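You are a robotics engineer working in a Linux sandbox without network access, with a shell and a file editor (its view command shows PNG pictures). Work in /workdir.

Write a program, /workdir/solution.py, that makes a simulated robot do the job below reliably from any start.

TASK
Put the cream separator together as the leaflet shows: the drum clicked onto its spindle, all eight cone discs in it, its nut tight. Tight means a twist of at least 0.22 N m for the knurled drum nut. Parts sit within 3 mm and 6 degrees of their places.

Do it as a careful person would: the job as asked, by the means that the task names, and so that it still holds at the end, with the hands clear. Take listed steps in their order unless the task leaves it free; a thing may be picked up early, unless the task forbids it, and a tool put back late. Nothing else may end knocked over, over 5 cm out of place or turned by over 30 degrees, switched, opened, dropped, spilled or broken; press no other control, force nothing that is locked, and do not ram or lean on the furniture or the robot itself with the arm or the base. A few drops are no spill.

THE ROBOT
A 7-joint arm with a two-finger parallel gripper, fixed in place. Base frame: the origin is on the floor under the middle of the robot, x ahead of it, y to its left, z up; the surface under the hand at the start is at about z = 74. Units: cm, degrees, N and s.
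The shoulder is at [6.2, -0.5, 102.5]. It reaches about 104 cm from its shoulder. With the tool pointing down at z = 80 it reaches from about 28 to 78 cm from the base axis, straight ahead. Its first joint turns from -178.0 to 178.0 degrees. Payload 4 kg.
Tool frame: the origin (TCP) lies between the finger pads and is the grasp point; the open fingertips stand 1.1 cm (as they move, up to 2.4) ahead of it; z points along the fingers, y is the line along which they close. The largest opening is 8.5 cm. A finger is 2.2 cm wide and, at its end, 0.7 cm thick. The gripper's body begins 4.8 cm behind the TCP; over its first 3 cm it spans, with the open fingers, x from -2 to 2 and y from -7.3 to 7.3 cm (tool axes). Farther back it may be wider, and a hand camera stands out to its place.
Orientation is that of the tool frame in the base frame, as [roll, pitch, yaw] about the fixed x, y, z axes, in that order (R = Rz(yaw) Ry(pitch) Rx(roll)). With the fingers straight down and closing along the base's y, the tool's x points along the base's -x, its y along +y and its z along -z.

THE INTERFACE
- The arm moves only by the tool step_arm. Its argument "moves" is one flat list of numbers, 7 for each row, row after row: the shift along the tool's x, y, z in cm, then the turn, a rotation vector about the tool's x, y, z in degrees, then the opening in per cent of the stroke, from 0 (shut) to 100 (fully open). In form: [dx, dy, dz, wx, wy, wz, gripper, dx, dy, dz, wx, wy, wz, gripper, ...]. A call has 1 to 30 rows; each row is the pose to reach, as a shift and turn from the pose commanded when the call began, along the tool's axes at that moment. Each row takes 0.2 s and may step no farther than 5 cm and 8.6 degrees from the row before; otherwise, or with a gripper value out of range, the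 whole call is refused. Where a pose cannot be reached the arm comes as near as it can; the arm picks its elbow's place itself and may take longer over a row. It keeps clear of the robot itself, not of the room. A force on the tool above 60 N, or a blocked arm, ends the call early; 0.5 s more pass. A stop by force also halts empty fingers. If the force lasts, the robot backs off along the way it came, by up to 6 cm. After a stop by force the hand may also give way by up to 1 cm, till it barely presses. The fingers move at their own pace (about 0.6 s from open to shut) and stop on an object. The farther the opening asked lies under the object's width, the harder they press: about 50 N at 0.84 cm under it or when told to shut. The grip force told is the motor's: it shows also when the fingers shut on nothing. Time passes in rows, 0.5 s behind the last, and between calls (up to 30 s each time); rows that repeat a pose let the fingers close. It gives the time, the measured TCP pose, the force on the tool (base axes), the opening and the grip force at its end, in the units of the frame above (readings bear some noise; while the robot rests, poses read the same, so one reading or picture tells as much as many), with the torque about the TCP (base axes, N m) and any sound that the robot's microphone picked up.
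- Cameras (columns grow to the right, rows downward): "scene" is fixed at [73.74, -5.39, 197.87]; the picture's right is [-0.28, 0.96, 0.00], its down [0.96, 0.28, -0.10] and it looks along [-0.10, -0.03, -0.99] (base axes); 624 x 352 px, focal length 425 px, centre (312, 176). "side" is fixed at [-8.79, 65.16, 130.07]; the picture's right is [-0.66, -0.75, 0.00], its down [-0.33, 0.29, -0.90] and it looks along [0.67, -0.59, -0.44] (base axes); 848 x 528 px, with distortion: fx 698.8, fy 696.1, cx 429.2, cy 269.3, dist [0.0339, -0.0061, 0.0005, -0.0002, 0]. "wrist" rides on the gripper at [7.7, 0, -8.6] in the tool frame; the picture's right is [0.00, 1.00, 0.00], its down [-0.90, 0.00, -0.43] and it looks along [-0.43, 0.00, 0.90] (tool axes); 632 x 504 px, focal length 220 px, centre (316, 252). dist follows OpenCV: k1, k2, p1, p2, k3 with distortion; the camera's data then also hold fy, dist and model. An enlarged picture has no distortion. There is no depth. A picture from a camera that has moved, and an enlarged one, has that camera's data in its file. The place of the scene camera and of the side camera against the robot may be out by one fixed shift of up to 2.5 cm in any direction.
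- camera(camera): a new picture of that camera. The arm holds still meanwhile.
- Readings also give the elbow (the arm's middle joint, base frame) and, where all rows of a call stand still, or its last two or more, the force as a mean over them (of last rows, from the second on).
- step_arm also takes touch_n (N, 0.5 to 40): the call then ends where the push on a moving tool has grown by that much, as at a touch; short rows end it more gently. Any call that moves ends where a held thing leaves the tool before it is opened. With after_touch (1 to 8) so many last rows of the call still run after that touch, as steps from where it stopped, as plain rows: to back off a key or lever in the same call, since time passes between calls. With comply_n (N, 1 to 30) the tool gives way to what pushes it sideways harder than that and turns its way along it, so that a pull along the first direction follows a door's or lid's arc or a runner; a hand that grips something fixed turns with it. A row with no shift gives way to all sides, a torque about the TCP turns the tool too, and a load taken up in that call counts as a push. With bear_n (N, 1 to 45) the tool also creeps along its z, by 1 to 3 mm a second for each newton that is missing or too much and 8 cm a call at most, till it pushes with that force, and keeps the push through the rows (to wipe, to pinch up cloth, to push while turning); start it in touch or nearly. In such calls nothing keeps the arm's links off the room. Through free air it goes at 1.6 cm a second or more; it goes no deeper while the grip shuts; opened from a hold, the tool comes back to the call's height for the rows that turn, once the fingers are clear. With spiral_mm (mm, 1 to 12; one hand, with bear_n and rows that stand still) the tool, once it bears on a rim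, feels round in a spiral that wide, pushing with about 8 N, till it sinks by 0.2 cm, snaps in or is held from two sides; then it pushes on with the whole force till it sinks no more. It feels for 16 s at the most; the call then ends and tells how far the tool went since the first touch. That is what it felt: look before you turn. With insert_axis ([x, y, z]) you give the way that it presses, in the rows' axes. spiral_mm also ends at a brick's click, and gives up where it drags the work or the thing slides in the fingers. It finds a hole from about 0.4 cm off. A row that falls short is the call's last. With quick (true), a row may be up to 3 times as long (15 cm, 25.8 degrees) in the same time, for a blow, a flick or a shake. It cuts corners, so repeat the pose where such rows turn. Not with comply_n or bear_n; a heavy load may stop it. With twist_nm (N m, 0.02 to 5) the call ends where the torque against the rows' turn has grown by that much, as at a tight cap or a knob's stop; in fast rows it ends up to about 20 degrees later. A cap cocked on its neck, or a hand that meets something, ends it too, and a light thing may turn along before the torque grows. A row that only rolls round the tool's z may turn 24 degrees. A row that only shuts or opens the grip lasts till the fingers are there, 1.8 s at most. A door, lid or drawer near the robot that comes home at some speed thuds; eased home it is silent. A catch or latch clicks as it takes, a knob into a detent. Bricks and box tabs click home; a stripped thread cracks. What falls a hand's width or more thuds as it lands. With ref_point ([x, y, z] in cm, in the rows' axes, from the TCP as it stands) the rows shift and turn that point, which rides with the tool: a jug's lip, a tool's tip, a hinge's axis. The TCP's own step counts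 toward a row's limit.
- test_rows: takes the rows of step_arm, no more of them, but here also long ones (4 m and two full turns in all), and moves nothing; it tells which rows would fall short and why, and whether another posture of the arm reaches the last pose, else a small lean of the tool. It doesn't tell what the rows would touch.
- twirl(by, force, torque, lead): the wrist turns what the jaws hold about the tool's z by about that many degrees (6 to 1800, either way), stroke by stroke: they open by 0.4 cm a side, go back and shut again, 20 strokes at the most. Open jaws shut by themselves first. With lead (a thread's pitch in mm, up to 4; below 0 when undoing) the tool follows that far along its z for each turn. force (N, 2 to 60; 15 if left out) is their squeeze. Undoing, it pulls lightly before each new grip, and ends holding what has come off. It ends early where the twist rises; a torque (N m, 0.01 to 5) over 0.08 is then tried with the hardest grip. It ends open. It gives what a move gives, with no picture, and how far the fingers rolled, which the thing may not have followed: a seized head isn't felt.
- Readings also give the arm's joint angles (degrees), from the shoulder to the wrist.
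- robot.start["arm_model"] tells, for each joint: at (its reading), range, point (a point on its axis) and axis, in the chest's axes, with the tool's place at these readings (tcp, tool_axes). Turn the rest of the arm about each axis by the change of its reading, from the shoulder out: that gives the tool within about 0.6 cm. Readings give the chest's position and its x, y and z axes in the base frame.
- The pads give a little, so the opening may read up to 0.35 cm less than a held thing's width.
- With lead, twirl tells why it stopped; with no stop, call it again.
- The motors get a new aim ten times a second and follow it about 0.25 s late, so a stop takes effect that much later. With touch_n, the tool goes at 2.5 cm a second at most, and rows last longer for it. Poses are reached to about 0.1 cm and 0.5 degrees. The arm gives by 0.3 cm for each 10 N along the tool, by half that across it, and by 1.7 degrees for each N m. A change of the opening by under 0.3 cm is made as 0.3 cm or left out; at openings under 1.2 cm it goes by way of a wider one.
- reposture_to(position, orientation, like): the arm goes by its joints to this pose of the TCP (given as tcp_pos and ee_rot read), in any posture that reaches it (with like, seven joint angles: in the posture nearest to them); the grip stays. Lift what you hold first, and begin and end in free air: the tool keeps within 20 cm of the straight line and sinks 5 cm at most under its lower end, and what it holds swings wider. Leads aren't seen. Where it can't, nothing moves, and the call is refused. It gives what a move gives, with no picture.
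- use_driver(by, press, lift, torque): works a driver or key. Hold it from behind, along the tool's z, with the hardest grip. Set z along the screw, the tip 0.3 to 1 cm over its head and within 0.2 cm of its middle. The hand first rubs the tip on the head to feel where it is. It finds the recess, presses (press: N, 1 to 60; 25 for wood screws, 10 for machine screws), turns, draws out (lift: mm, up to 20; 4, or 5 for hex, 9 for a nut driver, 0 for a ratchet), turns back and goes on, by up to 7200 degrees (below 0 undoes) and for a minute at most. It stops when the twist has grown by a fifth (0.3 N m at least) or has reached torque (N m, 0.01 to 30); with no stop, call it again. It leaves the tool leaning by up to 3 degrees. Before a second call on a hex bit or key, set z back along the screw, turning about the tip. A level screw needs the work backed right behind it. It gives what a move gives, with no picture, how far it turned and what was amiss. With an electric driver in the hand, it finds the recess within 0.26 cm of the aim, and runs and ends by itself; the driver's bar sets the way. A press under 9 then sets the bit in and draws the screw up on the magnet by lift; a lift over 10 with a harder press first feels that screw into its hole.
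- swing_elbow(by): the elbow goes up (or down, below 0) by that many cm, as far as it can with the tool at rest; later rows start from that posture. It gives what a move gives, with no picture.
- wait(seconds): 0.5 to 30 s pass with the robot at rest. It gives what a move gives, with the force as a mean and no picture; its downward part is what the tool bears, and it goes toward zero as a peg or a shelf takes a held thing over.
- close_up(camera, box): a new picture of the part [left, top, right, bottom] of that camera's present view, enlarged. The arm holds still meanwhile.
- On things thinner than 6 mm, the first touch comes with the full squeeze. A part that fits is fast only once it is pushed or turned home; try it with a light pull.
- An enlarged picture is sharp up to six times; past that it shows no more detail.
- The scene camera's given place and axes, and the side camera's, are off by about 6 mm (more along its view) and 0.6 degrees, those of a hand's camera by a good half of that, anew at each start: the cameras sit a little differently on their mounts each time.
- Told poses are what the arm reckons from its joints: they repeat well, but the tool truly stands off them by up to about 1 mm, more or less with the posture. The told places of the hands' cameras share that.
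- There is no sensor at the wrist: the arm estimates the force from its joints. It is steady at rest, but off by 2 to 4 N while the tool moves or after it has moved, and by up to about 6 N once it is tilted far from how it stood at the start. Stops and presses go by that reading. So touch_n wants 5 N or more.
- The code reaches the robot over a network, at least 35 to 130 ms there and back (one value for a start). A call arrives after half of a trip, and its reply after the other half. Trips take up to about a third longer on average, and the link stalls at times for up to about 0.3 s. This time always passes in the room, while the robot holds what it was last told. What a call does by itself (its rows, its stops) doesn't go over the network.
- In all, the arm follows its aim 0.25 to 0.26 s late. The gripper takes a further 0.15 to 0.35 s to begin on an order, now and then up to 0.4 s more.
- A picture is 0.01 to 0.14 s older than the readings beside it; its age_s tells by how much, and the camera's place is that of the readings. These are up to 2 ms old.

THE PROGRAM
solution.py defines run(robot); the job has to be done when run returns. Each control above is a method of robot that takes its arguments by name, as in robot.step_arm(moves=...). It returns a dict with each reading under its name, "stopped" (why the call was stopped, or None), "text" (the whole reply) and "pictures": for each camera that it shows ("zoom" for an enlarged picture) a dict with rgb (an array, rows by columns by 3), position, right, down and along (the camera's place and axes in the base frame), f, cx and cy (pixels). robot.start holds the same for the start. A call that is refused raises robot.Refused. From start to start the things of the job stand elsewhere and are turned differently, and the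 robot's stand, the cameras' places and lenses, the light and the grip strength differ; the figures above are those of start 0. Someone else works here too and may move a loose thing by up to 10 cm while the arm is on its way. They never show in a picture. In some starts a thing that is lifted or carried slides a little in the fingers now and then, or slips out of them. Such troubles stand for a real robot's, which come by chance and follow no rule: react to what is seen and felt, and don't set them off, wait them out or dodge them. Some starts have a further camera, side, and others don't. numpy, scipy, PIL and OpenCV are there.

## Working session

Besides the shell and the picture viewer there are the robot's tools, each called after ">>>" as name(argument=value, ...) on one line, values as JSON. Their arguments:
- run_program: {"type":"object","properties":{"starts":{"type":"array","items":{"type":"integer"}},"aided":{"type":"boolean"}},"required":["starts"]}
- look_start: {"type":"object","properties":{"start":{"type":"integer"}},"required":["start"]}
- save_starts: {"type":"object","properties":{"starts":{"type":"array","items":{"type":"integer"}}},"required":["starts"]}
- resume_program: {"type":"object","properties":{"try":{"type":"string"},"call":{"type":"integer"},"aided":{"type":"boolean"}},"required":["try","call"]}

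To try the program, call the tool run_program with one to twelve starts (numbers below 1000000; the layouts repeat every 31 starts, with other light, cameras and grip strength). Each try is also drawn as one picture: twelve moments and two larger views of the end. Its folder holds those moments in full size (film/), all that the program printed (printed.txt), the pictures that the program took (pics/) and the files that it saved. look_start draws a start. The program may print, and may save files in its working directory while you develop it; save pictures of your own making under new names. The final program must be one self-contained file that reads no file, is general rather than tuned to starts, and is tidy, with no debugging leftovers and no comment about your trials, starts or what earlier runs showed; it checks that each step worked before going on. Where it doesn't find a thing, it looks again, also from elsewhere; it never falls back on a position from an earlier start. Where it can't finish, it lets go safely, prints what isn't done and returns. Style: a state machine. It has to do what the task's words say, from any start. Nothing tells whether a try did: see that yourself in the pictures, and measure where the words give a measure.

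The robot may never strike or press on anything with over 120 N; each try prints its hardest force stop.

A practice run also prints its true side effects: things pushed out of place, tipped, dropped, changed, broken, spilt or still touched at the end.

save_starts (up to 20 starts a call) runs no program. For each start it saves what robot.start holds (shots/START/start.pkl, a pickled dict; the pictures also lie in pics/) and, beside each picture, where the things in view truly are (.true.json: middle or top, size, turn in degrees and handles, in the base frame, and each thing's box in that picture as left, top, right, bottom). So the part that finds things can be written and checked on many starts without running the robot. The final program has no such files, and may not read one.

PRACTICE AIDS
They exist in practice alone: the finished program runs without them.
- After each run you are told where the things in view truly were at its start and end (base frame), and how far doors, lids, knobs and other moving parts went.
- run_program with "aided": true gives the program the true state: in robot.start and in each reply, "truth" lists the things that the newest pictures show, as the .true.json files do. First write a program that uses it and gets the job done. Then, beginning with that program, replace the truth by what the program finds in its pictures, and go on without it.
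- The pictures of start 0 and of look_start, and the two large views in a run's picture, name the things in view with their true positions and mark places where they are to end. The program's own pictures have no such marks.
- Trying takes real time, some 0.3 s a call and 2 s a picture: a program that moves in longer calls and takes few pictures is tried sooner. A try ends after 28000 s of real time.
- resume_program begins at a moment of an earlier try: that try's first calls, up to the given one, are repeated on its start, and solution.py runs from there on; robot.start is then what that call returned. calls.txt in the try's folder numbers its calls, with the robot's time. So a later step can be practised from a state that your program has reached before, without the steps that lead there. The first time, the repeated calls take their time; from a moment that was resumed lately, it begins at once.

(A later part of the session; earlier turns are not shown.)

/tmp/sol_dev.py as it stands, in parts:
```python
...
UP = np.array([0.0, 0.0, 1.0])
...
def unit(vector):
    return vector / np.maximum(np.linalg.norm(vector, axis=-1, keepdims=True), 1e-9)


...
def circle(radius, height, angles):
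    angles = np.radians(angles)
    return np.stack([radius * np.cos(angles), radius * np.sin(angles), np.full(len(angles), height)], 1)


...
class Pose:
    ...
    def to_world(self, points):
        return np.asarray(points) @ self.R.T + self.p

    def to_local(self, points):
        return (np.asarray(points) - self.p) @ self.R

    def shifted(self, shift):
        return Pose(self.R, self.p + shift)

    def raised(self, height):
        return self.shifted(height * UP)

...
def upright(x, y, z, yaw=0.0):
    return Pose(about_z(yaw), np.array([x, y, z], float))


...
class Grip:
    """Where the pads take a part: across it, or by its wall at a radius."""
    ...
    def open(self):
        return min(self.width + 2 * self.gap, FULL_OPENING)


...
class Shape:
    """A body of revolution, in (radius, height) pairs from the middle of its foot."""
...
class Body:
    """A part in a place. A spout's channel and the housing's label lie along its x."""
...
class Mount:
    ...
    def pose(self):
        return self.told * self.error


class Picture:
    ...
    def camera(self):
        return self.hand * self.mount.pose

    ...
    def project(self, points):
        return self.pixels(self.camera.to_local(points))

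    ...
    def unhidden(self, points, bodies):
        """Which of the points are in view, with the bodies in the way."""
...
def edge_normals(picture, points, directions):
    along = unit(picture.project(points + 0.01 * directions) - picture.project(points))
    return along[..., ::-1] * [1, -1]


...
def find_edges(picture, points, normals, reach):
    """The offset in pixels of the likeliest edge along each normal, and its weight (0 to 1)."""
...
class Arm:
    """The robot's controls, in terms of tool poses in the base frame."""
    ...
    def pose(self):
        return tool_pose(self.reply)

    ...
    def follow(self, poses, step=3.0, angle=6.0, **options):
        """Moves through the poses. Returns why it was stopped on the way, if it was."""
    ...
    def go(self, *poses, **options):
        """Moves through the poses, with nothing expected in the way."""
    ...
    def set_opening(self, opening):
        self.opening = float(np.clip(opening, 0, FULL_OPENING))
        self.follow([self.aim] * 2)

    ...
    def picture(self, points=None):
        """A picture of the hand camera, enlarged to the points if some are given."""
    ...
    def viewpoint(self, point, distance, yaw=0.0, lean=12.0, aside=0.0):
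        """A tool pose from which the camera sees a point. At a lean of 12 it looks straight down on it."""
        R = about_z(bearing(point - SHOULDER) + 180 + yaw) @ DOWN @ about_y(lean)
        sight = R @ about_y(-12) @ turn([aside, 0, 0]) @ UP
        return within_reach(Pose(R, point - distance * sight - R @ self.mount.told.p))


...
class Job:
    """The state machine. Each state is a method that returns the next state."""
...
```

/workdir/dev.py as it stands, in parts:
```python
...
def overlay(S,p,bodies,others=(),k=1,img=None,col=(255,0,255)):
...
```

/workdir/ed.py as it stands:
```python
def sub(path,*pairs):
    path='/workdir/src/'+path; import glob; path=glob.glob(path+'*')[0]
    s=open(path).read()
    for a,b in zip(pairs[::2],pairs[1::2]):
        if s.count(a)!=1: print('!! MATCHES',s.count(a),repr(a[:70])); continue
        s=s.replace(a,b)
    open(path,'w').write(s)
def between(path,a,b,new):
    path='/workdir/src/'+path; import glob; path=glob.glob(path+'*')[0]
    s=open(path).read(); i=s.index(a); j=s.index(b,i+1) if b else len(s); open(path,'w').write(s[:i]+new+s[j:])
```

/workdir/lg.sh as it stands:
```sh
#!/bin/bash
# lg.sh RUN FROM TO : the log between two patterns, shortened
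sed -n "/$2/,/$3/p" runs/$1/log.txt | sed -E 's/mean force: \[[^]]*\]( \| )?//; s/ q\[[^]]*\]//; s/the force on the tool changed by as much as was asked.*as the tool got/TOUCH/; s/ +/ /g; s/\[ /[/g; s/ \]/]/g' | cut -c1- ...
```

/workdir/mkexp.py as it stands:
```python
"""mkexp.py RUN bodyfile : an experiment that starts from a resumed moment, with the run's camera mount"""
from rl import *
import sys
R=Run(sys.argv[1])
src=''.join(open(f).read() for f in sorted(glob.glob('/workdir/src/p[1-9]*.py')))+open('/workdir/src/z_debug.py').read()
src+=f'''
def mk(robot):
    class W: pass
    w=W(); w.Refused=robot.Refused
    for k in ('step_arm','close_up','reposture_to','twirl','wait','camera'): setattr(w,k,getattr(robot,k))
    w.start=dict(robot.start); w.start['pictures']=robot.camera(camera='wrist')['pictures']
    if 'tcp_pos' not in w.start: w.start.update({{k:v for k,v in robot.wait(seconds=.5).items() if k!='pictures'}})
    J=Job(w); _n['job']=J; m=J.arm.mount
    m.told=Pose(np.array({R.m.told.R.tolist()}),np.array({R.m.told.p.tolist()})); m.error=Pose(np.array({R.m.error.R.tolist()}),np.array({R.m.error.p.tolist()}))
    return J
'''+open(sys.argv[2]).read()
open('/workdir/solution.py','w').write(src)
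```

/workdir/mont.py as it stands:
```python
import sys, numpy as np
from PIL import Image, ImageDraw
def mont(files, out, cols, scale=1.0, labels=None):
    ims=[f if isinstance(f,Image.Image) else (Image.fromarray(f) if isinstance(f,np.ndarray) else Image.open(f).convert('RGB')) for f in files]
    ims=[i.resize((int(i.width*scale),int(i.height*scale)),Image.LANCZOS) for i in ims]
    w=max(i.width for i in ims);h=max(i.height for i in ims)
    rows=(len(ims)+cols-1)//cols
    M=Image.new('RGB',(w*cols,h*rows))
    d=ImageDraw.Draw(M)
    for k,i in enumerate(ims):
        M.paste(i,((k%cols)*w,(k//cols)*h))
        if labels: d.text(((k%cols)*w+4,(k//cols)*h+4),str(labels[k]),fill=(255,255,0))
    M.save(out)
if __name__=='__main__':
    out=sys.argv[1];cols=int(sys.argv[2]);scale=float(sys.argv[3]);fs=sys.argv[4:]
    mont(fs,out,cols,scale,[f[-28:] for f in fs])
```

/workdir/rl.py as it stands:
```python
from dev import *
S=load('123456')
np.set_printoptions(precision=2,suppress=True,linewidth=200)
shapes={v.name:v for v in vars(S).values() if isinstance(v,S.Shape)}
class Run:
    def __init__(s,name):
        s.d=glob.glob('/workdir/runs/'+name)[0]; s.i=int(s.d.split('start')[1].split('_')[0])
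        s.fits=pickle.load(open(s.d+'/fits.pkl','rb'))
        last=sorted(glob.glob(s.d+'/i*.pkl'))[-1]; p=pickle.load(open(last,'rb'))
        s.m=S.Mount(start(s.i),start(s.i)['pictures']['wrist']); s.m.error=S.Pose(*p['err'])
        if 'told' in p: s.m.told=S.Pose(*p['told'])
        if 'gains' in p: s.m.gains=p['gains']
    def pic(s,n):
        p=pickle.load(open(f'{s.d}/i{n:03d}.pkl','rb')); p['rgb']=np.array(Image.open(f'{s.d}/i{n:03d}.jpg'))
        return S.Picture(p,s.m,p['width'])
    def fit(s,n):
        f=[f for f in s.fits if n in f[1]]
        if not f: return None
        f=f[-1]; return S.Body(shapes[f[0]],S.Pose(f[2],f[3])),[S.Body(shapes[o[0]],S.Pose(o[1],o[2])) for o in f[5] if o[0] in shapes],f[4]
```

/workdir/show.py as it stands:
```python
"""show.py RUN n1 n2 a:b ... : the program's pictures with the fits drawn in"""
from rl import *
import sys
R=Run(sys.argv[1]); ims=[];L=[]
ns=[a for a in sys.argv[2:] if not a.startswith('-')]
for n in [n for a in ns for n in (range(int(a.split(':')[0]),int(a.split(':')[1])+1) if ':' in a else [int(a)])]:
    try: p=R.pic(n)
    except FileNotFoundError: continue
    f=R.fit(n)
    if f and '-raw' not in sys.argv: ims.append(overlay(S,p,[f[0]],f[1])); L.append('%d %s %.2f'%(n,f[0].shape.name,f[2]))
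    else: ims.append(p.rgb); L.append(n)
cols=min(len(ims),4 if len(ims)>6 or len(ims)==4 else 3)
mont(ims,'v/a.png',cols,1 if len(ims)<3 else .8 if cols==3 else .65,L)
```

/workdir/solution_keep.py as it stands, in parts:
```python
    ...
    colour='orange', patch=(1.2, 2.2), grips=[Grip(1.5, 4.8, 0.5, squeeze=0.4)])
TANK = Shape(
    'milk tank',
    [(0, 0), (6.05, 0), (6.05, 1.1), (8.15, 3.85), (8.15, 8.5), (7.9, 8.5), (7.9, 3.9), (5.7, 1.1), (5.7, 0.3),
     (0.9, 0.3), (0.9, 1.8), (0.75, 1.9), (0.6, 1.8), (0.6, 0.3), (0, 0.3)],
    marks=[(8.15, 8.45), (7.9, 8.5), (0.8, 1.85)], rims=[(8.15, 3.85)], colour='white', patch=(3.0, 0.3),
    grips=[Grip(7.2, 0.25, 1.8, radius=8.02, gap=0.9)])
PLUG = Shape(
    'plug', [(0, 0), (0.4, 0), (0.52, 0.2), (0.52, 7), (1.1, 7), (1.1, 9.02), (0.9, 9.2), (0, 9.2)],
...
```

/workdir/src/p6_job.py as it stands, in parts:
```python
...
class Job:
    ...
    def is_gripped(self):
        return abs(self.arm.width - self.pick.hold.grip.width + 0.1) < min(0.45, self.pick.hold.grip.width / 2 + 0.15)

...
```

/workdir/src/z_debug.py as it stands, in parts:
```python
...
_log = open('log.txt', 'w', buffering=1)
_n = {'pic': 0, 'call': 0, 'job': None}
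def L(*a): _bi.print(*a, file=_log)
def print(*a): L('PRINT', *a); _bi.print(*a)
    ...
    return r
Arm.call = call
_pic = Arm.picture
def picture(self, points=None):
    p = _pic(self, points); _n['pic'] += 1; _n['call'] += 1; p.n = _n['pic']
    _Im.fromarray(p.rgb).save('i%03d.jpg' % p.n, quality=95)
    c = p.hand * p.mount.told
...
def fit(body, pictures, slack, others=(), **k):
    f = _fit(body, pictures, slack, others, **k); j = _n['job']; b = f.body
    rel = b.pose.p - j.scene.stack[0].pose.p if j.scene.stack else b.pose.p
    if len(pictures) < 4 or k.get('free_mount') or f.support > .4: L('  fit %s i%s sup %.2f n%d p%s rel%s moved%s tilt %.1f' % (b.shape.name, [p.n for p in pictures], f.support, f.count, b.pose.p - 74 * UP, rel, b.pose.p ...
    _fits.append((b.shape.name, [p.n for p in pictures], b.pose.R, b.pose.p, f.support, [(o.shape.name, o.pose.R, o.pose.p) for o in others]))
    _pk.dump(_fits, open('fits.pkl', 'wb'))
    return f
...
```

View /workdir/v/b.png

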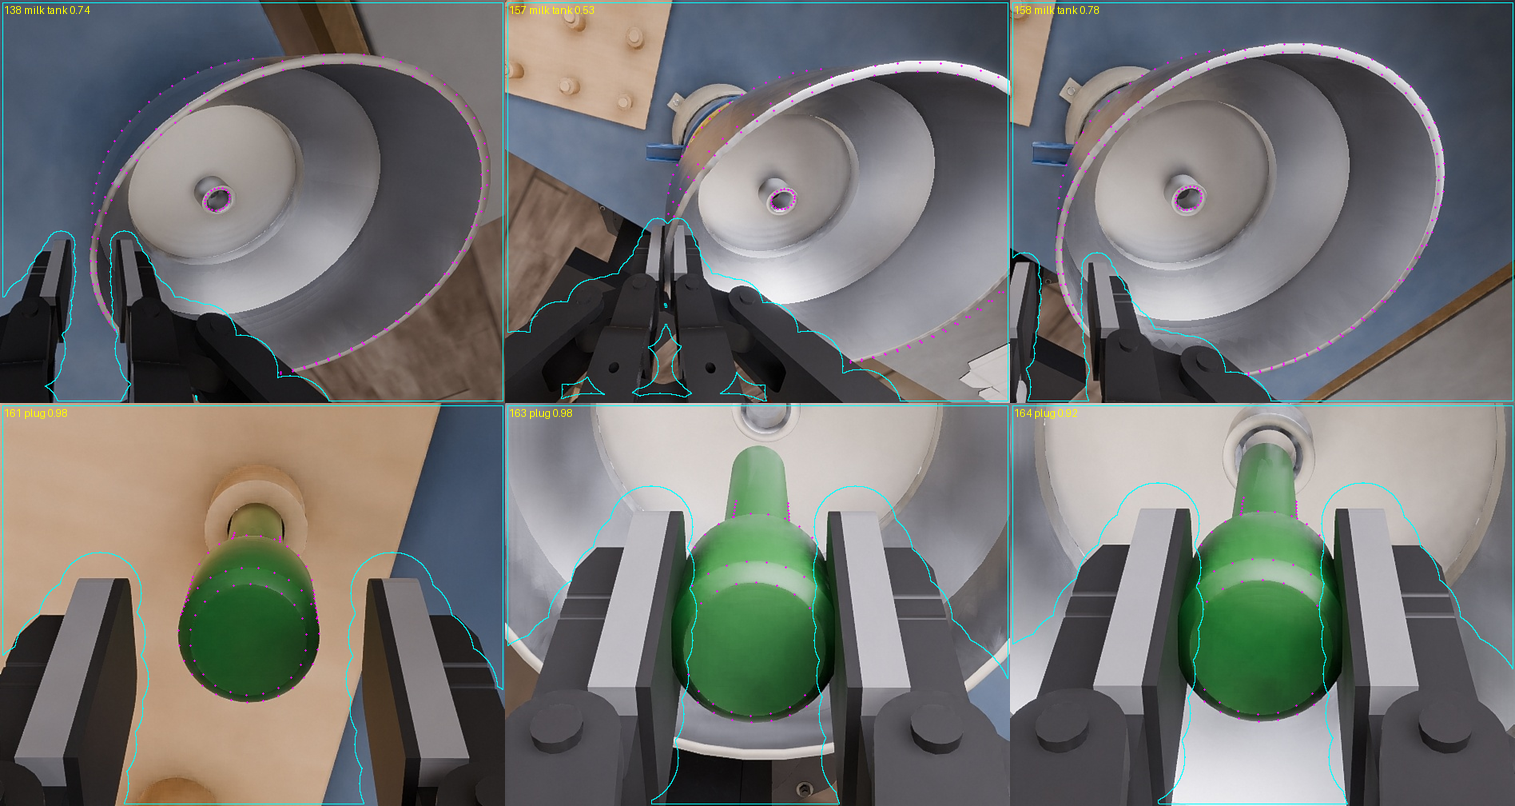

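```bash
cd /workdir && ls v | head -50; ls runs | head -40 | tr '\n' ' '; ls runs/00[1-3]*/ | head -60 | tr '\n' ' '; ls runs/001*/pics runs/002*/pics | tr '\n' ' '
```

```text
a.png
b.png
c.png
s.png
sc0.png
sc12.png
sc24.png
w.png
002_start0 004_start0 005_start0 006_start0 006_start1 007_start10 007_start11 007_start12 007_start13 007_start2 007_start3 007_start4 007_start5 007_start6 007_start7 007_start8 007_start9 008_start0 008_start8 009_start8 010_start8 011_start8 012_start14 012_start2 012_start8 013_start0 013_start14 013_start2 014_start0 014_start14 014_start2 015_start2 016_start14 016_start2 016_start8 calls.txt film film.png pics printed.txt solution.py z_b.png z_c.png z_d.png z_h.png z_l1.png z_l2.png z_l3.png z_l4.png z_l5.png z_l6.png z_l7.png z_l8.png z_l9.png z_leaf.png runs/002_start0/pics: 000_scene.json 000_scene.png 000_side.json 000_side.png 000_wrist.json 000_wrist.png 001_zoom.json 001_zoom.png 002_zoom.json 002_zoom.png 003_zoom.json 003_zoom.png 004_zoom.json 004_zoom.png 005_zoom.json 005_zoom.png 006_zoom.json 006_zoom.png 007_zoom.json 007_zoom.png 008_zoom.json 008_zoom.png 009_zoom.json 009_zoom.png 010_zoom.json 010_zoom.png 011_zoom.json 011_zoom.png 012_zoom.json 012_zoom.png 013_zoom.json 013_zoom.png 014_zoom.json 014_zoom.png ls: cannot access 'runs/001*/pics': No such file or directory
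```

View /workdir/runs/002_start0/z_leaf.png

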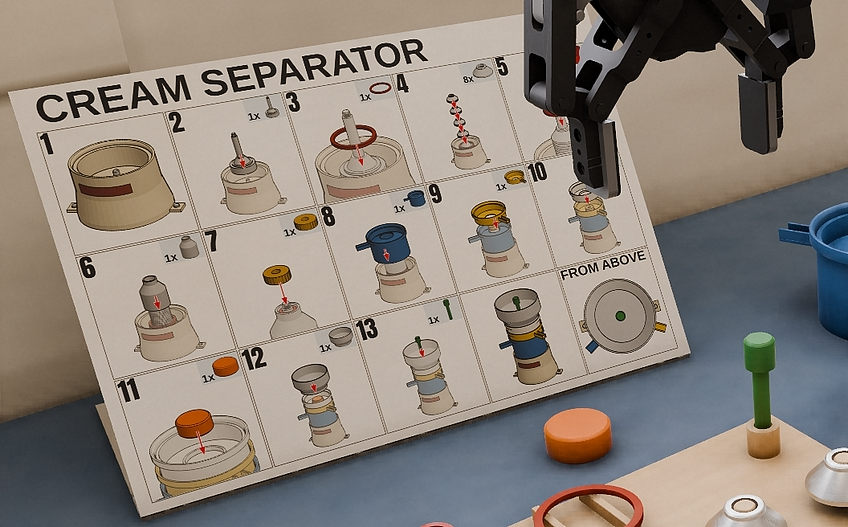

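```bash
cd /workdir && python3 - <<'EOF'
from dev import *
ims=[np.array(Image.open(f'runs/002_start0/z_l{k}.png').convert('RGB')) for k in (7,8,9)]
mont(ims,'v/a.png',3,.62,[7,8,9])
EOF
python3 show.py 016_start14 165 -raw >/dev/null 2>&1; python3 - <<'EOF'
import sys; sys.path.insert(0,'/workdir')
from dev import *
ims=[np.array(Image.open(f'/workdir/runs/002_start0/z_l{k}.png').convert('RGB')) for k in (7,8,9)]
mont(ims,'/workdir/v/a.png',3,.62,[7,8,9])
EOF
```

```text
(no output)
```

View /workdir/v/a.png

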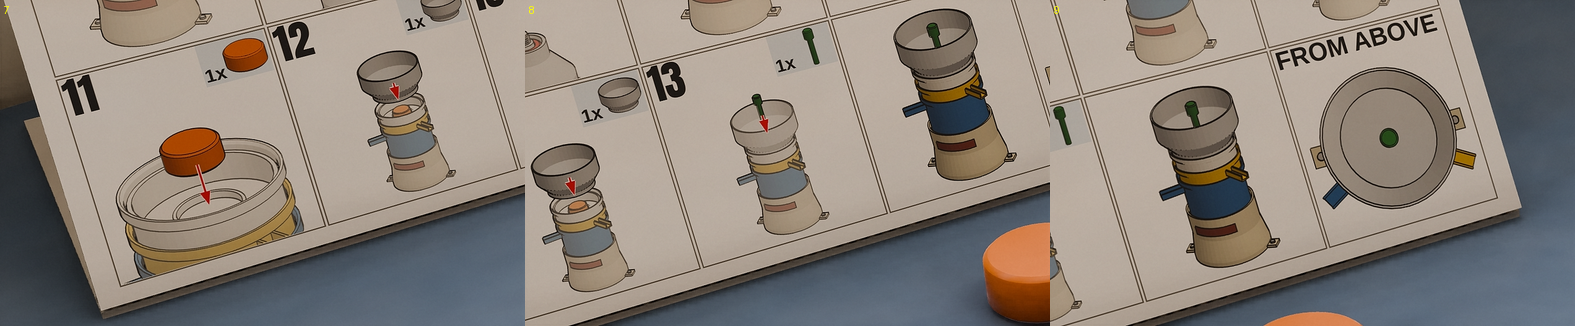

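```bash
cd /workdir && grep -E "^ +c(539|540|541|542) " runs/016_start14/log.txt | cut -c1-100; awk '$2>1183 && $2<1195' runs/016_start14/calls.txt | tr '\n' ';'
python3 - <<'EOF'
from ed import *
sub('z_debug',"_n = {'pic': 0, 'call': 0, 'job': None}","_n = {'pic': 0, 'call': 2, 'job': None}","Arm.call = call\n","""Arm.call = call
_rest = Arm.rest
def rest(self): _rest(self); _n['call'] += 1
Arm.rest = rest
""")
s=open('/workdir/mkexp.py').read()
i=s.index("def mk(robot):"); j=s.index("    m.told=")
s=s[:i]+"def mk(robot):\n    J=Job(robot); _n['job']=J; m=J.arm.mount; m.gains=np.float32({R.m.gains.tolist()})\n"+s[j:]
open('/workdir/mkexp.py','w').write(s)
EOF
cat > exp.py <<'EOF'
def run(robot):
    J=mk(robot); a=J.arm; a.opening=1.6
    def say(t): _bi.print(t, a.pose.p-74*UP, a.reply['contact_force'], a.reply['wrist_torque'], a.width, a.reply.get('heard'), (a.reply['stopped'] or '')[:30])
    z=a.pose.p[2]-74
    a.go(a.aim.raised(34.5-z)); say('at')
    p0=a.aim
    for k in range(1,13):
        a.follow([p0.raised(-0.2*k)]); a.rest(); say(k)
        if a.reply['contact_force'][2]>28: break
    a.picture()
    a.set_opening(3.4); a.go(a.aim.raised(5)); say('up')
    a.picture(np.array([[56,10,97],[61,14.5,108.]]))
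    for yaw,lean in ((0,40),(60,45)):
        a.go(a.pose.raised(6)); a.go(a.viewpoint(np.array([58.5,12.18,102.]),22,yaw,lean=12+0)); a.picture(np.array([[54,8,97],[63,16.5,108.]]))
EOF
python3 mkexp.py 016_start14 exp.py
```

```text
  c540 t1186 step_1  p[58.14 12.08 41.58] e[-0.05 -0.03 -0.05] 0.4 F[-2  0 -1] w2.18/22 q[-15  25 -4
  c541 t1187 step_1  p[58.18 12.07 41.58] e[-0.04 -0.06 -0.07] 0.2 F[-2  0  0] w2.18/22 q[-15  26 -4
  c542 t1193 step_30 {'touch_n': 6.5} p[58.25 12.01 33.94] e[ 0.06 -0.1   1.06] 0.4 F[-1 -1 -2] w2.1
587 1184.4 s step_arm;588 1185.5 s wait;589 1185.6 s close_up;590 1186.4 s step_arm;591 1187.2 s step_arm;592 1192.6 s step_arm;593 1193.8 s step_arm;594 1194.9 s wait;
```

>>> resume_program(try="016_start14", call=591)

```text
start 14: the program ran to its end; ended at 1223 s after 39 calls; force stops 0; side effects: none; picture: runs/017_start14/film.png
truly, at the start (base frame, cm): rubber ring middle [64.9, 47.2, 76.0], turned -70.0 degrees; cone disc middle [45.3, 51.3, 77.1], turned -70.0 degrees; cone disc middle [48.2, 43.3, 77.1], turned -70.0 degrees; cone disc middle [51.1, 35.3, 77.1], turned -70.0 degrees; cone disc middle [54.0, 27.3, 77.1], turned -70.0 degrees; cone disc middle [53.3, 54.2, 77.1], turned -70.0 degrees; cone disc middle [56.2, 46.2, 77.1], turned -70.0 degrees; cone disc middle [59.1, 38.2, 77.1], turned -70.0 degrees; cone disc middle [62.0, 30.2, 77.1], turned -70.0 degrees; necked disc middle [61.3, 57.1, 77.8], turned -70.0 degrees; drum hood middle [44.1, -8.3, 78.4], turned 74.0 degrees; milk spout middle [71.5, 3.1, 78.2], turned 54.0 degrees; cream spout middle [72.1, -21.1, 75.8], turned 175.0 degrees; float chamber middle [52.0, -21.8, 75.9], turned -92.0 degrees; float middle [45.4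, 16.9, 75.1], turned -119.0 degrees; milk tank middle [50.6, -44.6, 78.2], turned -111.0 degrees
truly, at the end (base frame, cm): rubber ring middle [58.4, 12.3, 82.8], turned -175.0 degrees; cone disc middle [58.4, 12.2, 87.7], turned -100.0 degrees; cone disc middle [58.4, 12.2, 86.5], turned -96.0 degrees; cone disc middle [58.4, 12.2, 85.3], turned -86.0 degrees; cone disc middle [58.4, 12.2, 84.1], turned -88.0 degrees; cone disc middle [58.4, 12.2, 88.3], turned -99.0 degrees; cone disc middle [58.4, 12.2, 87.1], turned -98.0 degrees; cone disc middle [58.4, 12.2, 85.9], turned -86.0 degrees; cone disc middle [58.4, 12.2, 84.7], turned -87.0 degrees; necked disc middle [58.4, 12.2, 89.7], turned -99.0 degrees; drum hood middle [58.4, 12.2, 87.4], turned 104.0 degrees; milk spout middle [57.4, 13.8, 87.7], turned -149.0 degrees; cream spout middle [57.5, 10.5, 92.9], turned -29.0 degrees; float chamber middle [58.4, 12.2, 95.8], turned -43.0 degrees; float middle [58.4, 12.2, 95.3], turned 121.0 degrees; milk tank middle [58.4, 12.2, 101.1], turned -29.0 degrees
at [58.21 12.01 34.51] [-1.9, -0.8, -1.5] [0.26, -0.26, 0.09] 2.18 None 
1 [58.24 12.03 34.33] [-1.0, -0.7, -1.9] [0.23, -0.15, 0.01] 2.18 None 
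2 [58.24 12.06 34.13] [-1.1, -0.5, -2.1] [0.15, -0.22, 0.04] 2.18 None 
3 [58.27 12.04 33.99] [-1.5, -0.3, 1.4] [0.12, -0.35, 0.0] 2.18 None 
4 [58.26 12.06 33.92] [-1.5, -0.5, 3.3] [0.08, -0.34, 0.01] 2.18 None 
5 [58.19 12.03 33.79] [-1.2, 0.2, 3.7] [-0.03, -0.47, 0.02] 2.18 None 
6 [58.28 12.02 33.44] [-1.0, -0.6, 6.4] [0.08, -0.46, 0.1] 2.18 None 
7 [58.25 12.05 33.24] [-1.5, -1.5, 6.9] [0.15, -0.55, 0.09] 2.18 None 
8 [58.26 12.03 33.  ] [-0.6, -2.2, 7.1] [0.4, -0.33, 0.13] 2.18 None 
9 [58.24 12.   32.67] [-0.2, -2.0, 7.5] [0.21, -0.36, 0.06] 2.18 None 
10 [58.24 12.02 32.58] [-0.9, -2.7, 8.5] [0.21, -0.39, 0.16] 2.18 None 
11 [58.21 12.07 32.58] [-2.1, -2.6, 11.0] [0.13, -0.44, 0.14] 2.18 None 
12 [58.19 12.06 32.57] [-4.0, -2.8, 17.6] [0.24, -0.44, 0.09] 2.18 None 
up [58.21 12.08 37.57] [-2.3, -0.2, -1.5] [0.18, -0.33, -0.09] 3.36 None
```

```bash
cd /workdir && for r in 016_start14 016_start8 016_start2; do grep -m1 "^  mount" runs/$r/log.txt | cut -c1-100; grep -E "fit milk tank i\[[0-9]+, [0-9]+\]" runs/$r/log.txt | head -1; grep -E "fit float chamber i\[[0-9]+, [0-9]+\]" runs/$r/log.txt | head -1;  done
cat > t9.py <<'EOF'
from rl import *
R=Run('016_start14'); p=R.pic(138); b=R.fit(138)[0]
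ims=[]
for n in (137,138,158):
    p=R.pic(n); b=R.fit(n)[0]
    ims.append(overlay(S,p,[b],k=1.0))
mont(ims[1:],'v/a.png',2,1.2,[138,158])
EOF
python3 t9.py
```

```text
  mount [ 0.25 -0.21  0.24] [-0.18 -0.14  0.01] housing [58.5  12.18 74.05] label -180 [('milk tank'
  fit milk tank i[137, 138] sup 0.74 n333 p[ 50.7  -44.91   0.1 ] rel[ -7.8  -57.09   0.04] moved[0.   0.03 0.02] tilt 0.2
  fit float chamber i[116, 117] sup 0.99 n563 p[ 52.1  -21.84   0.04] rel[ -6.4  -34.02  -0.02] moved[ 0.   -0.    0.01] tilt 0.1
  mount [-0.02  0.22 -0.72] [-0.21 -0.3  -0.14] housing [58.32  2.15 73.99] label 180 [('milk tank',
  fit milk tank i[120, 121] sup 0.71 n330 p[ 48.96 -50.82   0.04] rel[ -9.36 -52.97   0.06] moved[-0.01  0.02  0.01] tilt 0.4
  fit float chamber i[108, 109] sup 0.99 n552 p[ 44.01 -31.87  -0.  ] rel[-14.31 -34.01   0.01] moved[ 0.    0.1  -0.02] tilt 0.0
  mount [ 0.14 -0.38 -0.72] [ 0.15 -0.13  0.15] housing [63.31 -2.77 74.06] label -180 [('milk tank'
  fit milk tank i[133, 134] sup 0.69 n319 p[ 60.19 -56.57   0.04] rel[ -3.12 -53.79  -0.02] moved[0.04 0.04 0.03] tilt 0.2
  fit float chamber i[121, 122] sup 0.99 n569 p[ 53.13 -39.24   0.1 ] rel[-10.18 -36.46   0.04] moved[ 0.   -0.    0.01] tilt 0.2
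```

View /workdir/v/a.png

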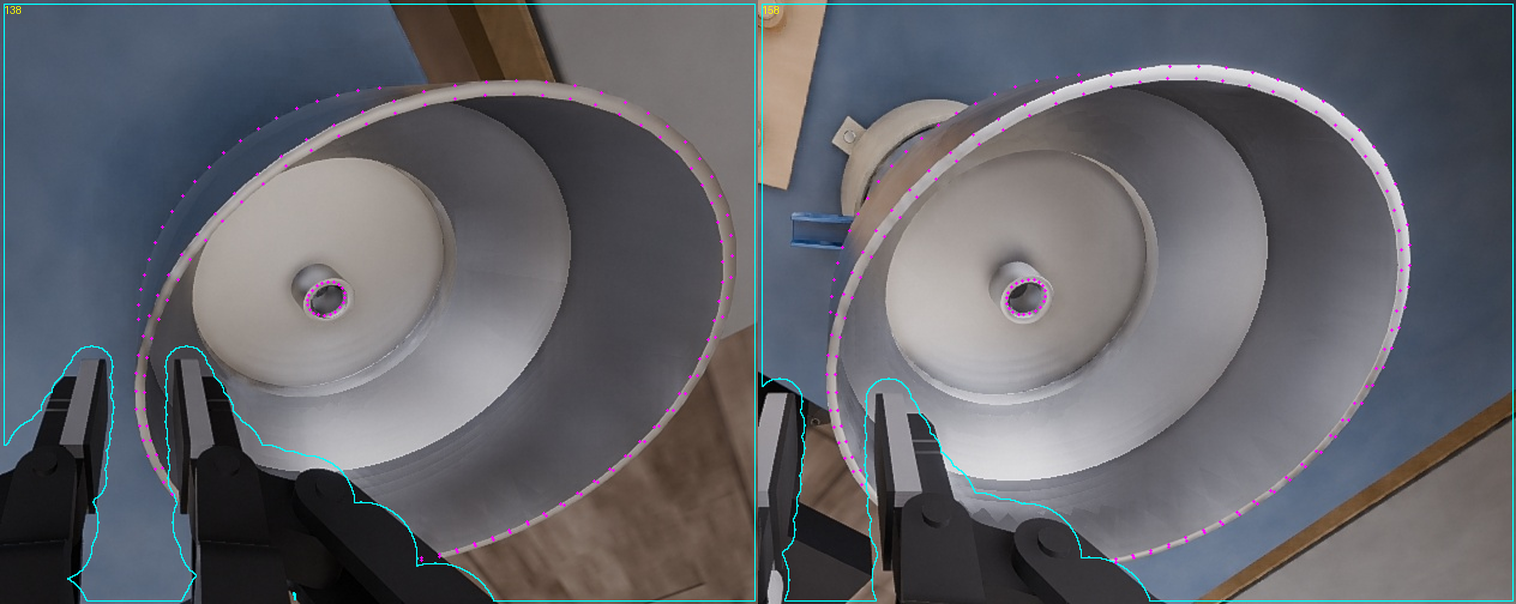

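```bash
cd /workdir && cat > t10.py <<'EOF'
"""joint fit of a shape's circles"""
from rl import *
from scipy.optimize import least_squares
def refine(shape,groups,circles,fixed=(),reaches=(.5,.4,.3,.2,.12,.08)):
    C=np.array(circles,float); P=[b.pose for b,_ in groups]; ang=np.arange(0,360,4)
    for reach in reaches:
        obs=[]
        for g,(b,ps) in enumerate(groups):
            for p in ps:
                for k,(r,z) in enumerate(C):
                    pts=P[g].to_world(S.circle(r,z,ang)); d=S.circle(1,0,ang+90)@P[g].R.T
                    seen=p.unhidden(pts+0.12*S.unit(p.camera.p-pts),[S.Body(shape,P[g])])
                    if seen.sum()<5: continue
                    n=S.edge_normals(p,pts,d)[seen]; sc=p.f/p.camera.to_local(pts[seen])[:,2]
                    o,w=S.find_edges(p,pts[seen],n,max(1.5,reach*np.median(sc)*.5))
                    obs.append((g,p,k,ang[seen],n,p.project(pts[seen])+o[:,None]*n,w,sc))
        def res(x,detail=False):
            c=x[:C.size].reshape(-1,2); sh=x[C.size:].reshape(-1,3); out=[]
            for g,p,k,a,n,t,w,sc in obs:
                out.append(((p.project(P[g].shifted(sh[g]).to_world(S.circle(*c[k],a)))-t)*n).sum(1)/sc*(1 if detail else np.sqrt(w)))
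            if detail: return out
            return np.concatenate(out+[sh[:,2]*3,(c-C).ravel()*.1])
        x=least_squares(res,np.r_[C.ravel(),np.zeros(3*len(P))],loss='cauchy',f_scale=reach/4).x
        det=res(x,True); C=x[:C.size].reshape(-1,2); P=[q.shifted(s) for q,s in zip(P,x[C.size:].reshape(-1,3))]
    for k,c in enumerate(C):
        e=np.concatenate([(np.abs(d)<.06)&(o[6]>.25) for d,o in zip(det,obs) if o[2]==k]); print(c,'sup %.2f n%d'%(e.mean(),len(e)))
    print([q.p for q in P]); return C,P
if __name__=='__main__':
    groups=[]
    for run,ns in (('016_start14',(137,138)),('016_start8',(120,121)),('016_start2',(133,134)),('016_start14',(158,))):
        R=Run(run); b=R.fit(ns[-1])[0]; b.pose=S.upright(*b.pose.p[:2],74.04 if len(ns)>1 else 96.95); groups.append((b,[R.pic(n) for n in ns]))
    refine(S.TANK,groups,[(8.25,8.35),(7.85,8.4),(7.8,3.9),(5.75,1.1),(5.7,.3),(1.05,1.85),(.75,1.85),(8.15,3.85)])
EOF
python3 t10.py
```

```text
[8.22 8.48] sup 0.93 n500
[7.92 8.47] sup 0.99 n491
[7.92 4.09] sup 0.98 n359
[5.82 1.17] sup 0.96 n595
[5.78 0.26] sup 0.77 n300
[1.03 1.92] sup 0.97 n630
[0.79 2.04] sup 0.93 n630
[8.22 3.99] sup 0.76 n163
[array([ 50.64, -44.94,  74.05]), array([ 48.94, -50.86,  74.  ]), array([ 60.18, -56.56,  74.06]), array([58.5 , 12.13, 96.96])]
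```

```bash
cd /workdir && python3 - <<'EOF'
from ed import *
between('p1',"TANK = Shape(","PLUG = Shape(",'''TANK = Shape(
    'milk tank',
    [(0, 0), (6.05, 0), (6.05, 1), (8.22, 4), (8.22, 8.5), (7.92, 8.5), (7.92, 4.09), (5.82, 1.17), (5.8, 0.3),
     (1.03, 0.3), (1.03, 1.95), (0.79, 2.04), (0.6, 1.7), (0.6, 0.3), (0, 0.3)],
    marks=[(8.22, 8.48), (7.92, 8.47), (1.03, 1.92)], rims=[(7.92, 4.09), (5.82, 1.17), (0.79, 2.04)],
    colour='white', patch=(3.0, 0.3), grips=[Grip(7.2, 0.5, 1.8, radius=8.05, gap=0.8)])
''')
sub('p6',"min(0.45, self.pick.hold.grip.width / 2 + 0.15)","min(0.45, self.pick.hold.grip.width / 2)")
EOF
grep -n -B14 -A45 "held thing left" runs/016_start14/log.txt | sed -E 's/mean force: \[[^]]*\]( \| )?//; s/ q\[[^]]*\]//; s/ +/ /g; s/\[ /[/g' | grep -v "near\|step_[12] p" | cut -c1-190 | sed -n 1,60p
```

```text
613- c387 t907 step_3 {'touch_n': 12} p[49.49 -27.42 10.18] e[0.02 0.01 0.03] 0.0 F[0 0 0] w2.24/0 
614- fit float chamber i[116] sup 0.97 n283 p[52.09 -21.83 0.03] rel[-6.41 -34.02 -0.03] moved[-0.02 0.08 0.03] tilt 0.1
615- c389 t909 step_2 {'touch_n': 12} p[49.44 -27.5 6.71] e[-0. -0.04 0.04] 0.0 F[0 0 -2] w2.24/0 
616- fit float chamber i[116, 117] sup 0.99 n563 p[52.1 -21.84 0.04] rel[-6.4 -34.02 -0.02] moved[0. -0. 0.01] tilt 0.1
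617-GRASP float chamber (c390)
619- c392 t912 step_6 {'touch_n': 9} p[49.49 -27.47 4.19] e[0.05 -0.02 0.01] 0.0 F[-1 1 0] w2.24/0 
622- c395 t916 step_5 p[49.38 -27.41 10.22] e[-0.06 0.04 0.04] 0.1 F[-2 -1 -2] w1.22/38 
623- fit float chamber i[118] sup 0.98 n262 p[52.04 -21.95 5.79] rel[-6.46 -34.13 5.74] moved[0.01 -0.11 -0.14] tilt 2.0
624- held [0.05 0.11 0.23] 1.9
625-CARRY float chamber (c396)
626:STOP stopped in row 6: the held thing left the tool; the commanded pose is now the measured one [0.3, -0.24, -0.05]
627: c397 t919 step_24 p[49.38 -27.46 23.99] e[-9.6 -33.42 -2.43] 30.1 F[-1 -1 0] w0.00/31 stopped in row 6: the held thing left the tool; the commanded pose is now the measured one
628:PRINT carry: the arm was stopped: stopped in row 6: the held thing left the tool; the commanded pose is now the measured one
629-RECOVER float chamber (c397)
631- c399 t923 step_5 {'touch_n': 15} p[49.39 -27.45 29.99] e[0.01 0.01 -0.01] 0.0 F[-1 -1 -1] w2.21/0 
632-SURVEY float chamber (c399)
633- c400 t925 step_1 {'touch_n': 15} p[49.39 -27.44 30. ] e[0. 0.01 0. ] 0.0 F[-1 -1 -1] w0.00/31 
634- c401 t927 repos p[48.01 -42.02 40.93] F[0 0 -2] w0.00/31 
636- c404 t930 step_5 p[47.96 -20.97 41.03] e[-0.04 0.03 0.03] 0.3 F[-2 -2 0] w0.00/31 
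637- c406 t932 step_5 p[47.96 -0.1 41.04] e[-0.04 -0.1 0.04] 0.2 F[-1 -2 -2] w0.00/30 
638- c408 t934 step_5 p[47.97 20.95 41.08] e[-0.03 -0.05 0.08] 0.2 F[-1 0 -1] w0.00/30 
639- c410 t936 step_5 p[48.08 41.94 41.16] e[0.08 -0.06 0.16] 0.3 F[0 0 -1] w0.00/30 
640- fit milk tank i[119, 120, 121, 122, 123] sup 0.87 n539 p[50.66 -44.92 0.07] rel[-7.84 -57.1 0.02] moved[0.06 0.08 0.07] tilt 0.2
641- fit float chamber i[119, 120, 121, 122, 123] sup 0.74 n1174 p[45.23 -29.89 0.02] rel[-13.27 -42.08 -0.04] moved[0.03 -0.09 0.02] tilt 0.2
642- fit float i[119, 120, 121, 122, 123] sup 0.80 n635 p[45.56 16.97 0.14] rel[-12.94 4.79 0.08] moved[-0.04 -0.03 0.14] tilt 0.1
643- fit plug i[119, 120, 121, 122, 123] sup 0.81 n304 p[70.38 33.26 0.88] rel[11.89 21.07 0.82] moved[-0.22 -0.14 0.08] tilt 0.1
644- mount [0.25 -0.21 0.24] [-0.18 -0.14 0.01] housing [58.5 12.18 74.05] label -180 [('milk tank', [51.0, -45.0], 0), ('float chamber', [45.0, -30.0], 0), ('float', [46.0, 17.0], 0), ('plu
645-CHOOSE float chamber (c411)
646-PLAN float chamber (c411)
647- plan final=True side 120 lean 0 r6 | [58.5 12.18 93.95] side 165 drop 0.0 rise 2.3 cost 0.3 0.4 cpu 0.3
648-APPROACH float chamber (c411)
649- c412 t951 step_30 p[60.56 -8.92 25.95] e[-0.05 0.14 -0.04] 0.2 F[-2 -2 -1] w2.21/0 
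650- c413 t954 step_15 p[41.08 -34.49 17.93] e[-0.14 0.15 -0.07] 0.2 F[-1 0 0] w2.21/0 
652- c415 t958 step_3 {'touch_n': 12} p[41.12 -34.55 10.08] e[-0.1 0.09 -0.07] 0.1 F[0 0 -1] w2.21/0 
653- fit float chamber i[125] sup 0.99 n283 p[45.23 -29.94 0.03] rel[-13.27 -42.12 -0.03] moved[0. 0.06 0.03] tilt 0.1
654- c417 t960 step_2 {'touch_n': 12} p[41.21 -34.6 6.64] e[-0.01 0.07 -0.04] 0.2 F[-1 -1 0] w2.21/0 
655- fit float chamber i[125, 126] sup 0.96 n551 p[45.2 -29.94 0.05] rel[-13.3 -42.13 -0. ] moved[-0.03 -0.01 0.02] tilt 0.2
656-GRASP float chamber (c418)
658- c420 t963 step_6 {'touch_n': 9} p[41.19 -34.68 4.2 ] e[-0.01 -0. -0.02] 0.4 F[-1 -2 -1] w2.21/0 
661- c423 t967 step_6 p[41.22 -34.62 10.25] e[0.02 0.06 0.03] 0.1 F[0 0 -3] w1.22/38 
662- fit float chamber i[127] sup 0.98 n261 p[45.18 -29.99 5.86] rel[-13.32 -42.17 5.8 ] moved[-0.04 -0.09 -0.13] tilt 2.0
663- held [0.06 0.12 0.2 ] 2.0
664-CARRY float chamber (c424)
665- c425 t975 step_29 p[59.1 5.97 26.26] e[0.14 0.01 -0.13] 0.2 F[-2 0 -1] w1.22/38 
666-SET float chamber (c425)
667- fit float chamber i[128] sup 0.97 n261 p[58.66 12.12 22.1 ] rel[0.16 -0.06 22.05] moved[0.04 -0.08 -0.04] tilt 0.1
670- c429 t981 step_13 {'touch_n': 6.5} p[59. 5.99 24.09] e[0.08 -0.04 0.03] 0.2 F[-1 -1 -1] w1.22/38 
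671- held [0.1 0.21 0.24] 2.2
672-RELEASE float chamber (c429)
```

```bash
cd /workdir && for r in 016_start14 016_start8 016_start2; do echo $r; grep -A2 "^CHECK drum base" runs/$r/log.txt | grep fit | tail -1 | cut -c1-110;  W=300 ./lg.sh $r "^CHOOSE cone" "^CHOOSE milk spout" | awk '/^SET/{s=1; printf "\n%s: ", $2} /^RELEASE/{s=0} /^CHECK/{c=1} /^CHOOSE/{c=0} s&&/fit/{match($0,/sup [0-9.]+/); printf "(%s) ", substr($0,RSTART+4,RLENGTH-4)} s&&/touch_n/{match($0,/ e\[[^]]*\]/); printf "%s%s ", substr($0,RSTART,RLENGTH), ($0~/TOUCH/?"T":"")} c&&/fit/{match($0,/rel\[[^]]*\]/); printf " => %s", substr($0,RSTART,RLENGTH)}'; echo; done
```

```text
016_start14
  fit drum base i[15] sup 0.98 n345 p[58.56 12.21  6.4 ] rel[0.07 0.03 6.35] moved[0.07 0.03 0.05] tilt 0.1

cone: (0.92)  e[0.03 0. -0.04]  e[0.02 0.01 0.12]  => rel[0.09 -0. 9.3]
cone: (0.81) (1.00) (0.92) (0.88)  e[-0.06 -0.04 -0.01]  => rel[0.06 0.04 9.74]
cone: (0.98)  e[-0.04 0.02 0.02]  e[-0.03 0. 0.02]  => rel[0.1 0.05 10.46]
cone: (0.80) (0.95) (0.98) (0.89)  e[0.06 -0. 2.84]T (0.89)  e[0.04 0.04 2.78]T (0.99)  e[-0.03 -0.04 3.12]T (0.98)  e[-0.01 -0.02 0.02]  => rel[0.09 0.06 10.98]
cone: (1.00)  e[-0. -0.04 3.3]T (0.99)  e[-0.01 0.02 3.26]T (1.00)  e[0.04 0.02 3.37]T (0.99)  e[0.01 0.02 -0.01]  => rel[0.06 0.05 11.56]
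cone: (0.98)  e[0.04 0.01 3.14]T (0.99)  e[0.01 -0.03 3.18]T (1.00)  e[-0.06 -0.01 3.12]T (1.00)  e[0. -0.04 -0.04]  => rel[0.03 0.02 12.1]
cone: (1.00)  e[-0.04 0. 0.05]  => rel[0.04 0.06 12.72]
cone: (1.00)  e[-0.03 -0.01 -0.01]  => rel[0.04 -0. 13.3]
necked: (1.00)  e[-0.01 -0.04 0.04]  => rel[-0.01 -0. 13.77]
drum: (1.00)  e[0.04 0.01 -0.01]  e[0.05 0.01 0.03]  => rel[-0.05 0.03 9.03]
drum: (0.99)  e[-0.03 0.01 0.75]T  => rel[-0.01 0.01 17.84]
016_start8
  fit drum base i[15] sup 0.99 n344 p[58.4   2.21  6.35] rel[0.07 0.06 6.36] moved[-0.03 -0.04  0.06] tilt 0.2

cone: (0.99)  e[0.04 0. 0.01]  e[0.02 -0.01 0.02]  => rel[0.13 0.05 9.34]
cone: (0.99)  e[-0.02 -0.04 -0.06]  => rel[0.05 0.01 9.68]
cone: (0.97)  e[0.02 0.03 0.03]  => rel[0.15 -0. 10.43]
cone: (0.98)  e[-0.03 0.04 0.03]  => rel[0.08 0.01 10.99]
cone: (0.98)  e[0.03 -0.03 -0.05]  => rel[0.07 -0.01 11.57]
cone: (0.98)  e[0.03 -0.04 0.05]  => rel[0.11 -0.01 12.2]
cone: (1.00)  e[0.05 0.02 2.92]T (0.99)  e[-0.04 -0.04 -0.04]  => rel[0.09 0.01 12.79]
cone: (0.99)  e[0.01 0.01 0.02]T  => rel[0.06 -0.01 13.36]
necked: (0.90)  e[-0.07 0.05 -0.01]  => rel[-0.06 0.02 13.87]
drum: (0.99)  e[-0.01 -0.04 0.01]  e[0.02 -0. 0.01]  => rel[0.01 0.02 9.03]
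drum: (1.00)  e[0.02 0.01 0.79]T  => rel[0.01 -0. 17.82]
016_start2
  fit drum base i[23] sup 1.00 n345 p[63.4  -2.77  6.42] rel[0.09 0.01 6.36] moved[-0.01  0.01  0.06] tilt 0.1

cone: (0.95)  e[0. 0.01 0.12]  => rel[0.17 0.04 9.34]
cone: (0.98)  e[-0.01 0.04 0.01]  => rel[-0. -0. 9.69]
cone: (0.98)  e[-0.03 0.02 0.03]  => rel[0.03 0. 10.35]
cone: (0.96)  e[-0.02 -0.01 -0.08]  => rel[0.07 0.01 10.98]
cone: (0.97)  e[0.01 0.01 -0.01]  => rel[0.04 -0.02 11.58]
cone: (0.98)  e[-0.01 -0.01 0.]  => rel[0.09 0.03 12.14]
cone: (0.99)  e[-0.02 -0.02 -0.01]  => rel[-0.01 0. 12.67]
cone: (0.97)  e[-0.06 -0.03 0.03]  => rel[0.06 0.03 13.34]
necked: (0.90)  e[-0.05 0. -0.05]  => rel[-0.05 -0. 13.85]
drum: (0.99)  e[0.01 -0.06 0.]  e[0.03 0.02 -0.03]  => rel[-0.01 -0.04 9.04]
drum: (1.00)  e[0.06 -0.04 0.14]  => rel[-13.29 -13.29 -0.03] => rel[-13.3 -13.3 -0.04] => rel[-13.29 -13.29 -0.02] => rel[-13.22 -13.24 6.01]
drum: (0.99)  => rel[0.04 -0.02 20.44] e[0.09 0.01 0.77]T  => rel[-0. 0.03 17.84]
```

```bash
cd /workdir && cat > t11.py <<'EOF'
from rl import *
import re,sys
TIP=S.Shape('tip',[(0,0),(.78,0),(.78,2),(.58,2),(.58,2.78),(.48,2.9),(0,2.9)],marks=[(.48,2.9)],rims=[(.78,2.0)],flanks=[((.78,0),(.78,2))])
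ims=[]
for run in sys.argv[1:]:
    R=Run(run); H=R.fit(5)[0]; L=open(R.d+'/log.txt').read()
    ns=[int(n) for n in re.findall(r'CHECK (?:drum base|cone disc) \S+\n  fit \w+ \w+ i\[(\d+)\]',L)]
    print(run,H.pose.p)
    for n in ns:
        p=R.pic(n); b=S.Body(TIP,S.upright(*H.pose.p[:2],H.pose.p[2]+6.35+9.7))
        f=S.fit(b,[p],(.3,.3,.001,.01,.01),reach=.25); print('  ',n,(f.body.pose.p-b.pose.p)[:2],'%.2f'%f.support,f.count,end='')
        if n in (ns[1],ns[5]):
            u=p.project(b.pose.to_world([0,0,2.4])).astype(int); im=overlay(S,p,[f.body],k=3); im=np.pad(im,((300,300),(300,300),(0,0))); ims.append(im[3*u[1]+100:3*u[1]+500,3*u[0]+100:3*u[0]+500])
    print()
mont(ims,'v/a.png',len(ims),.6,range(len(ims)))
EOF
python3 t11.py 016_start14 016_start8 016_start2
```

```text
016_start14 [58.5  12.18 74.05]
   15 [0.05 0.04] 1.00 51   27 [-0.01 -0.  ] 1.00 56   33 [0.09 0.06] 1.00 31   39 [0.02 0.02] 0.98 56   48 [0.07 0.04] 1.00 40   57 [0.04 0.03] 0.96 51   66 [0.07 0.02] 1.00 46   72 [0.04 0.03] 1.00 52   78 [0.03 0.03] 1.00 51
016_start8 [58.32  2.15 73.99]
   15 [0.09 0.06] 1.00 51   27 [0.06 0.  ] 1.00 56   33 [0.11 0.02] 1.00 43   39 [0.1  0.04] 1.00 52   45 [0.06 0.01] 1.00 50   51 [0.07 0.01] 1.00 52   57 [ 0.07 -0.01] 1.00 51   64 [0.06 0.02] 1.00 56   70 [0.06 0.01] 1.00 50
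016_start2 [63.31 -2.77 74.06]
   17 [0. 0.] 0.00 0   23 [0.07 0.02] 0.98 51   35 [0.03 0.01] 1.00 51   41 [0.06 0.02] 1.00 40   47 [0.05 0.01] 1.00 51   53 [0.08 0.03] 1.00 45   59 [0.03 0.01] 1.00 51   65 [0.06 0.03] 1.00 51   71 [0.03 0.02] 1.00 54   77 [0.07 0.04] 1.00 51
```

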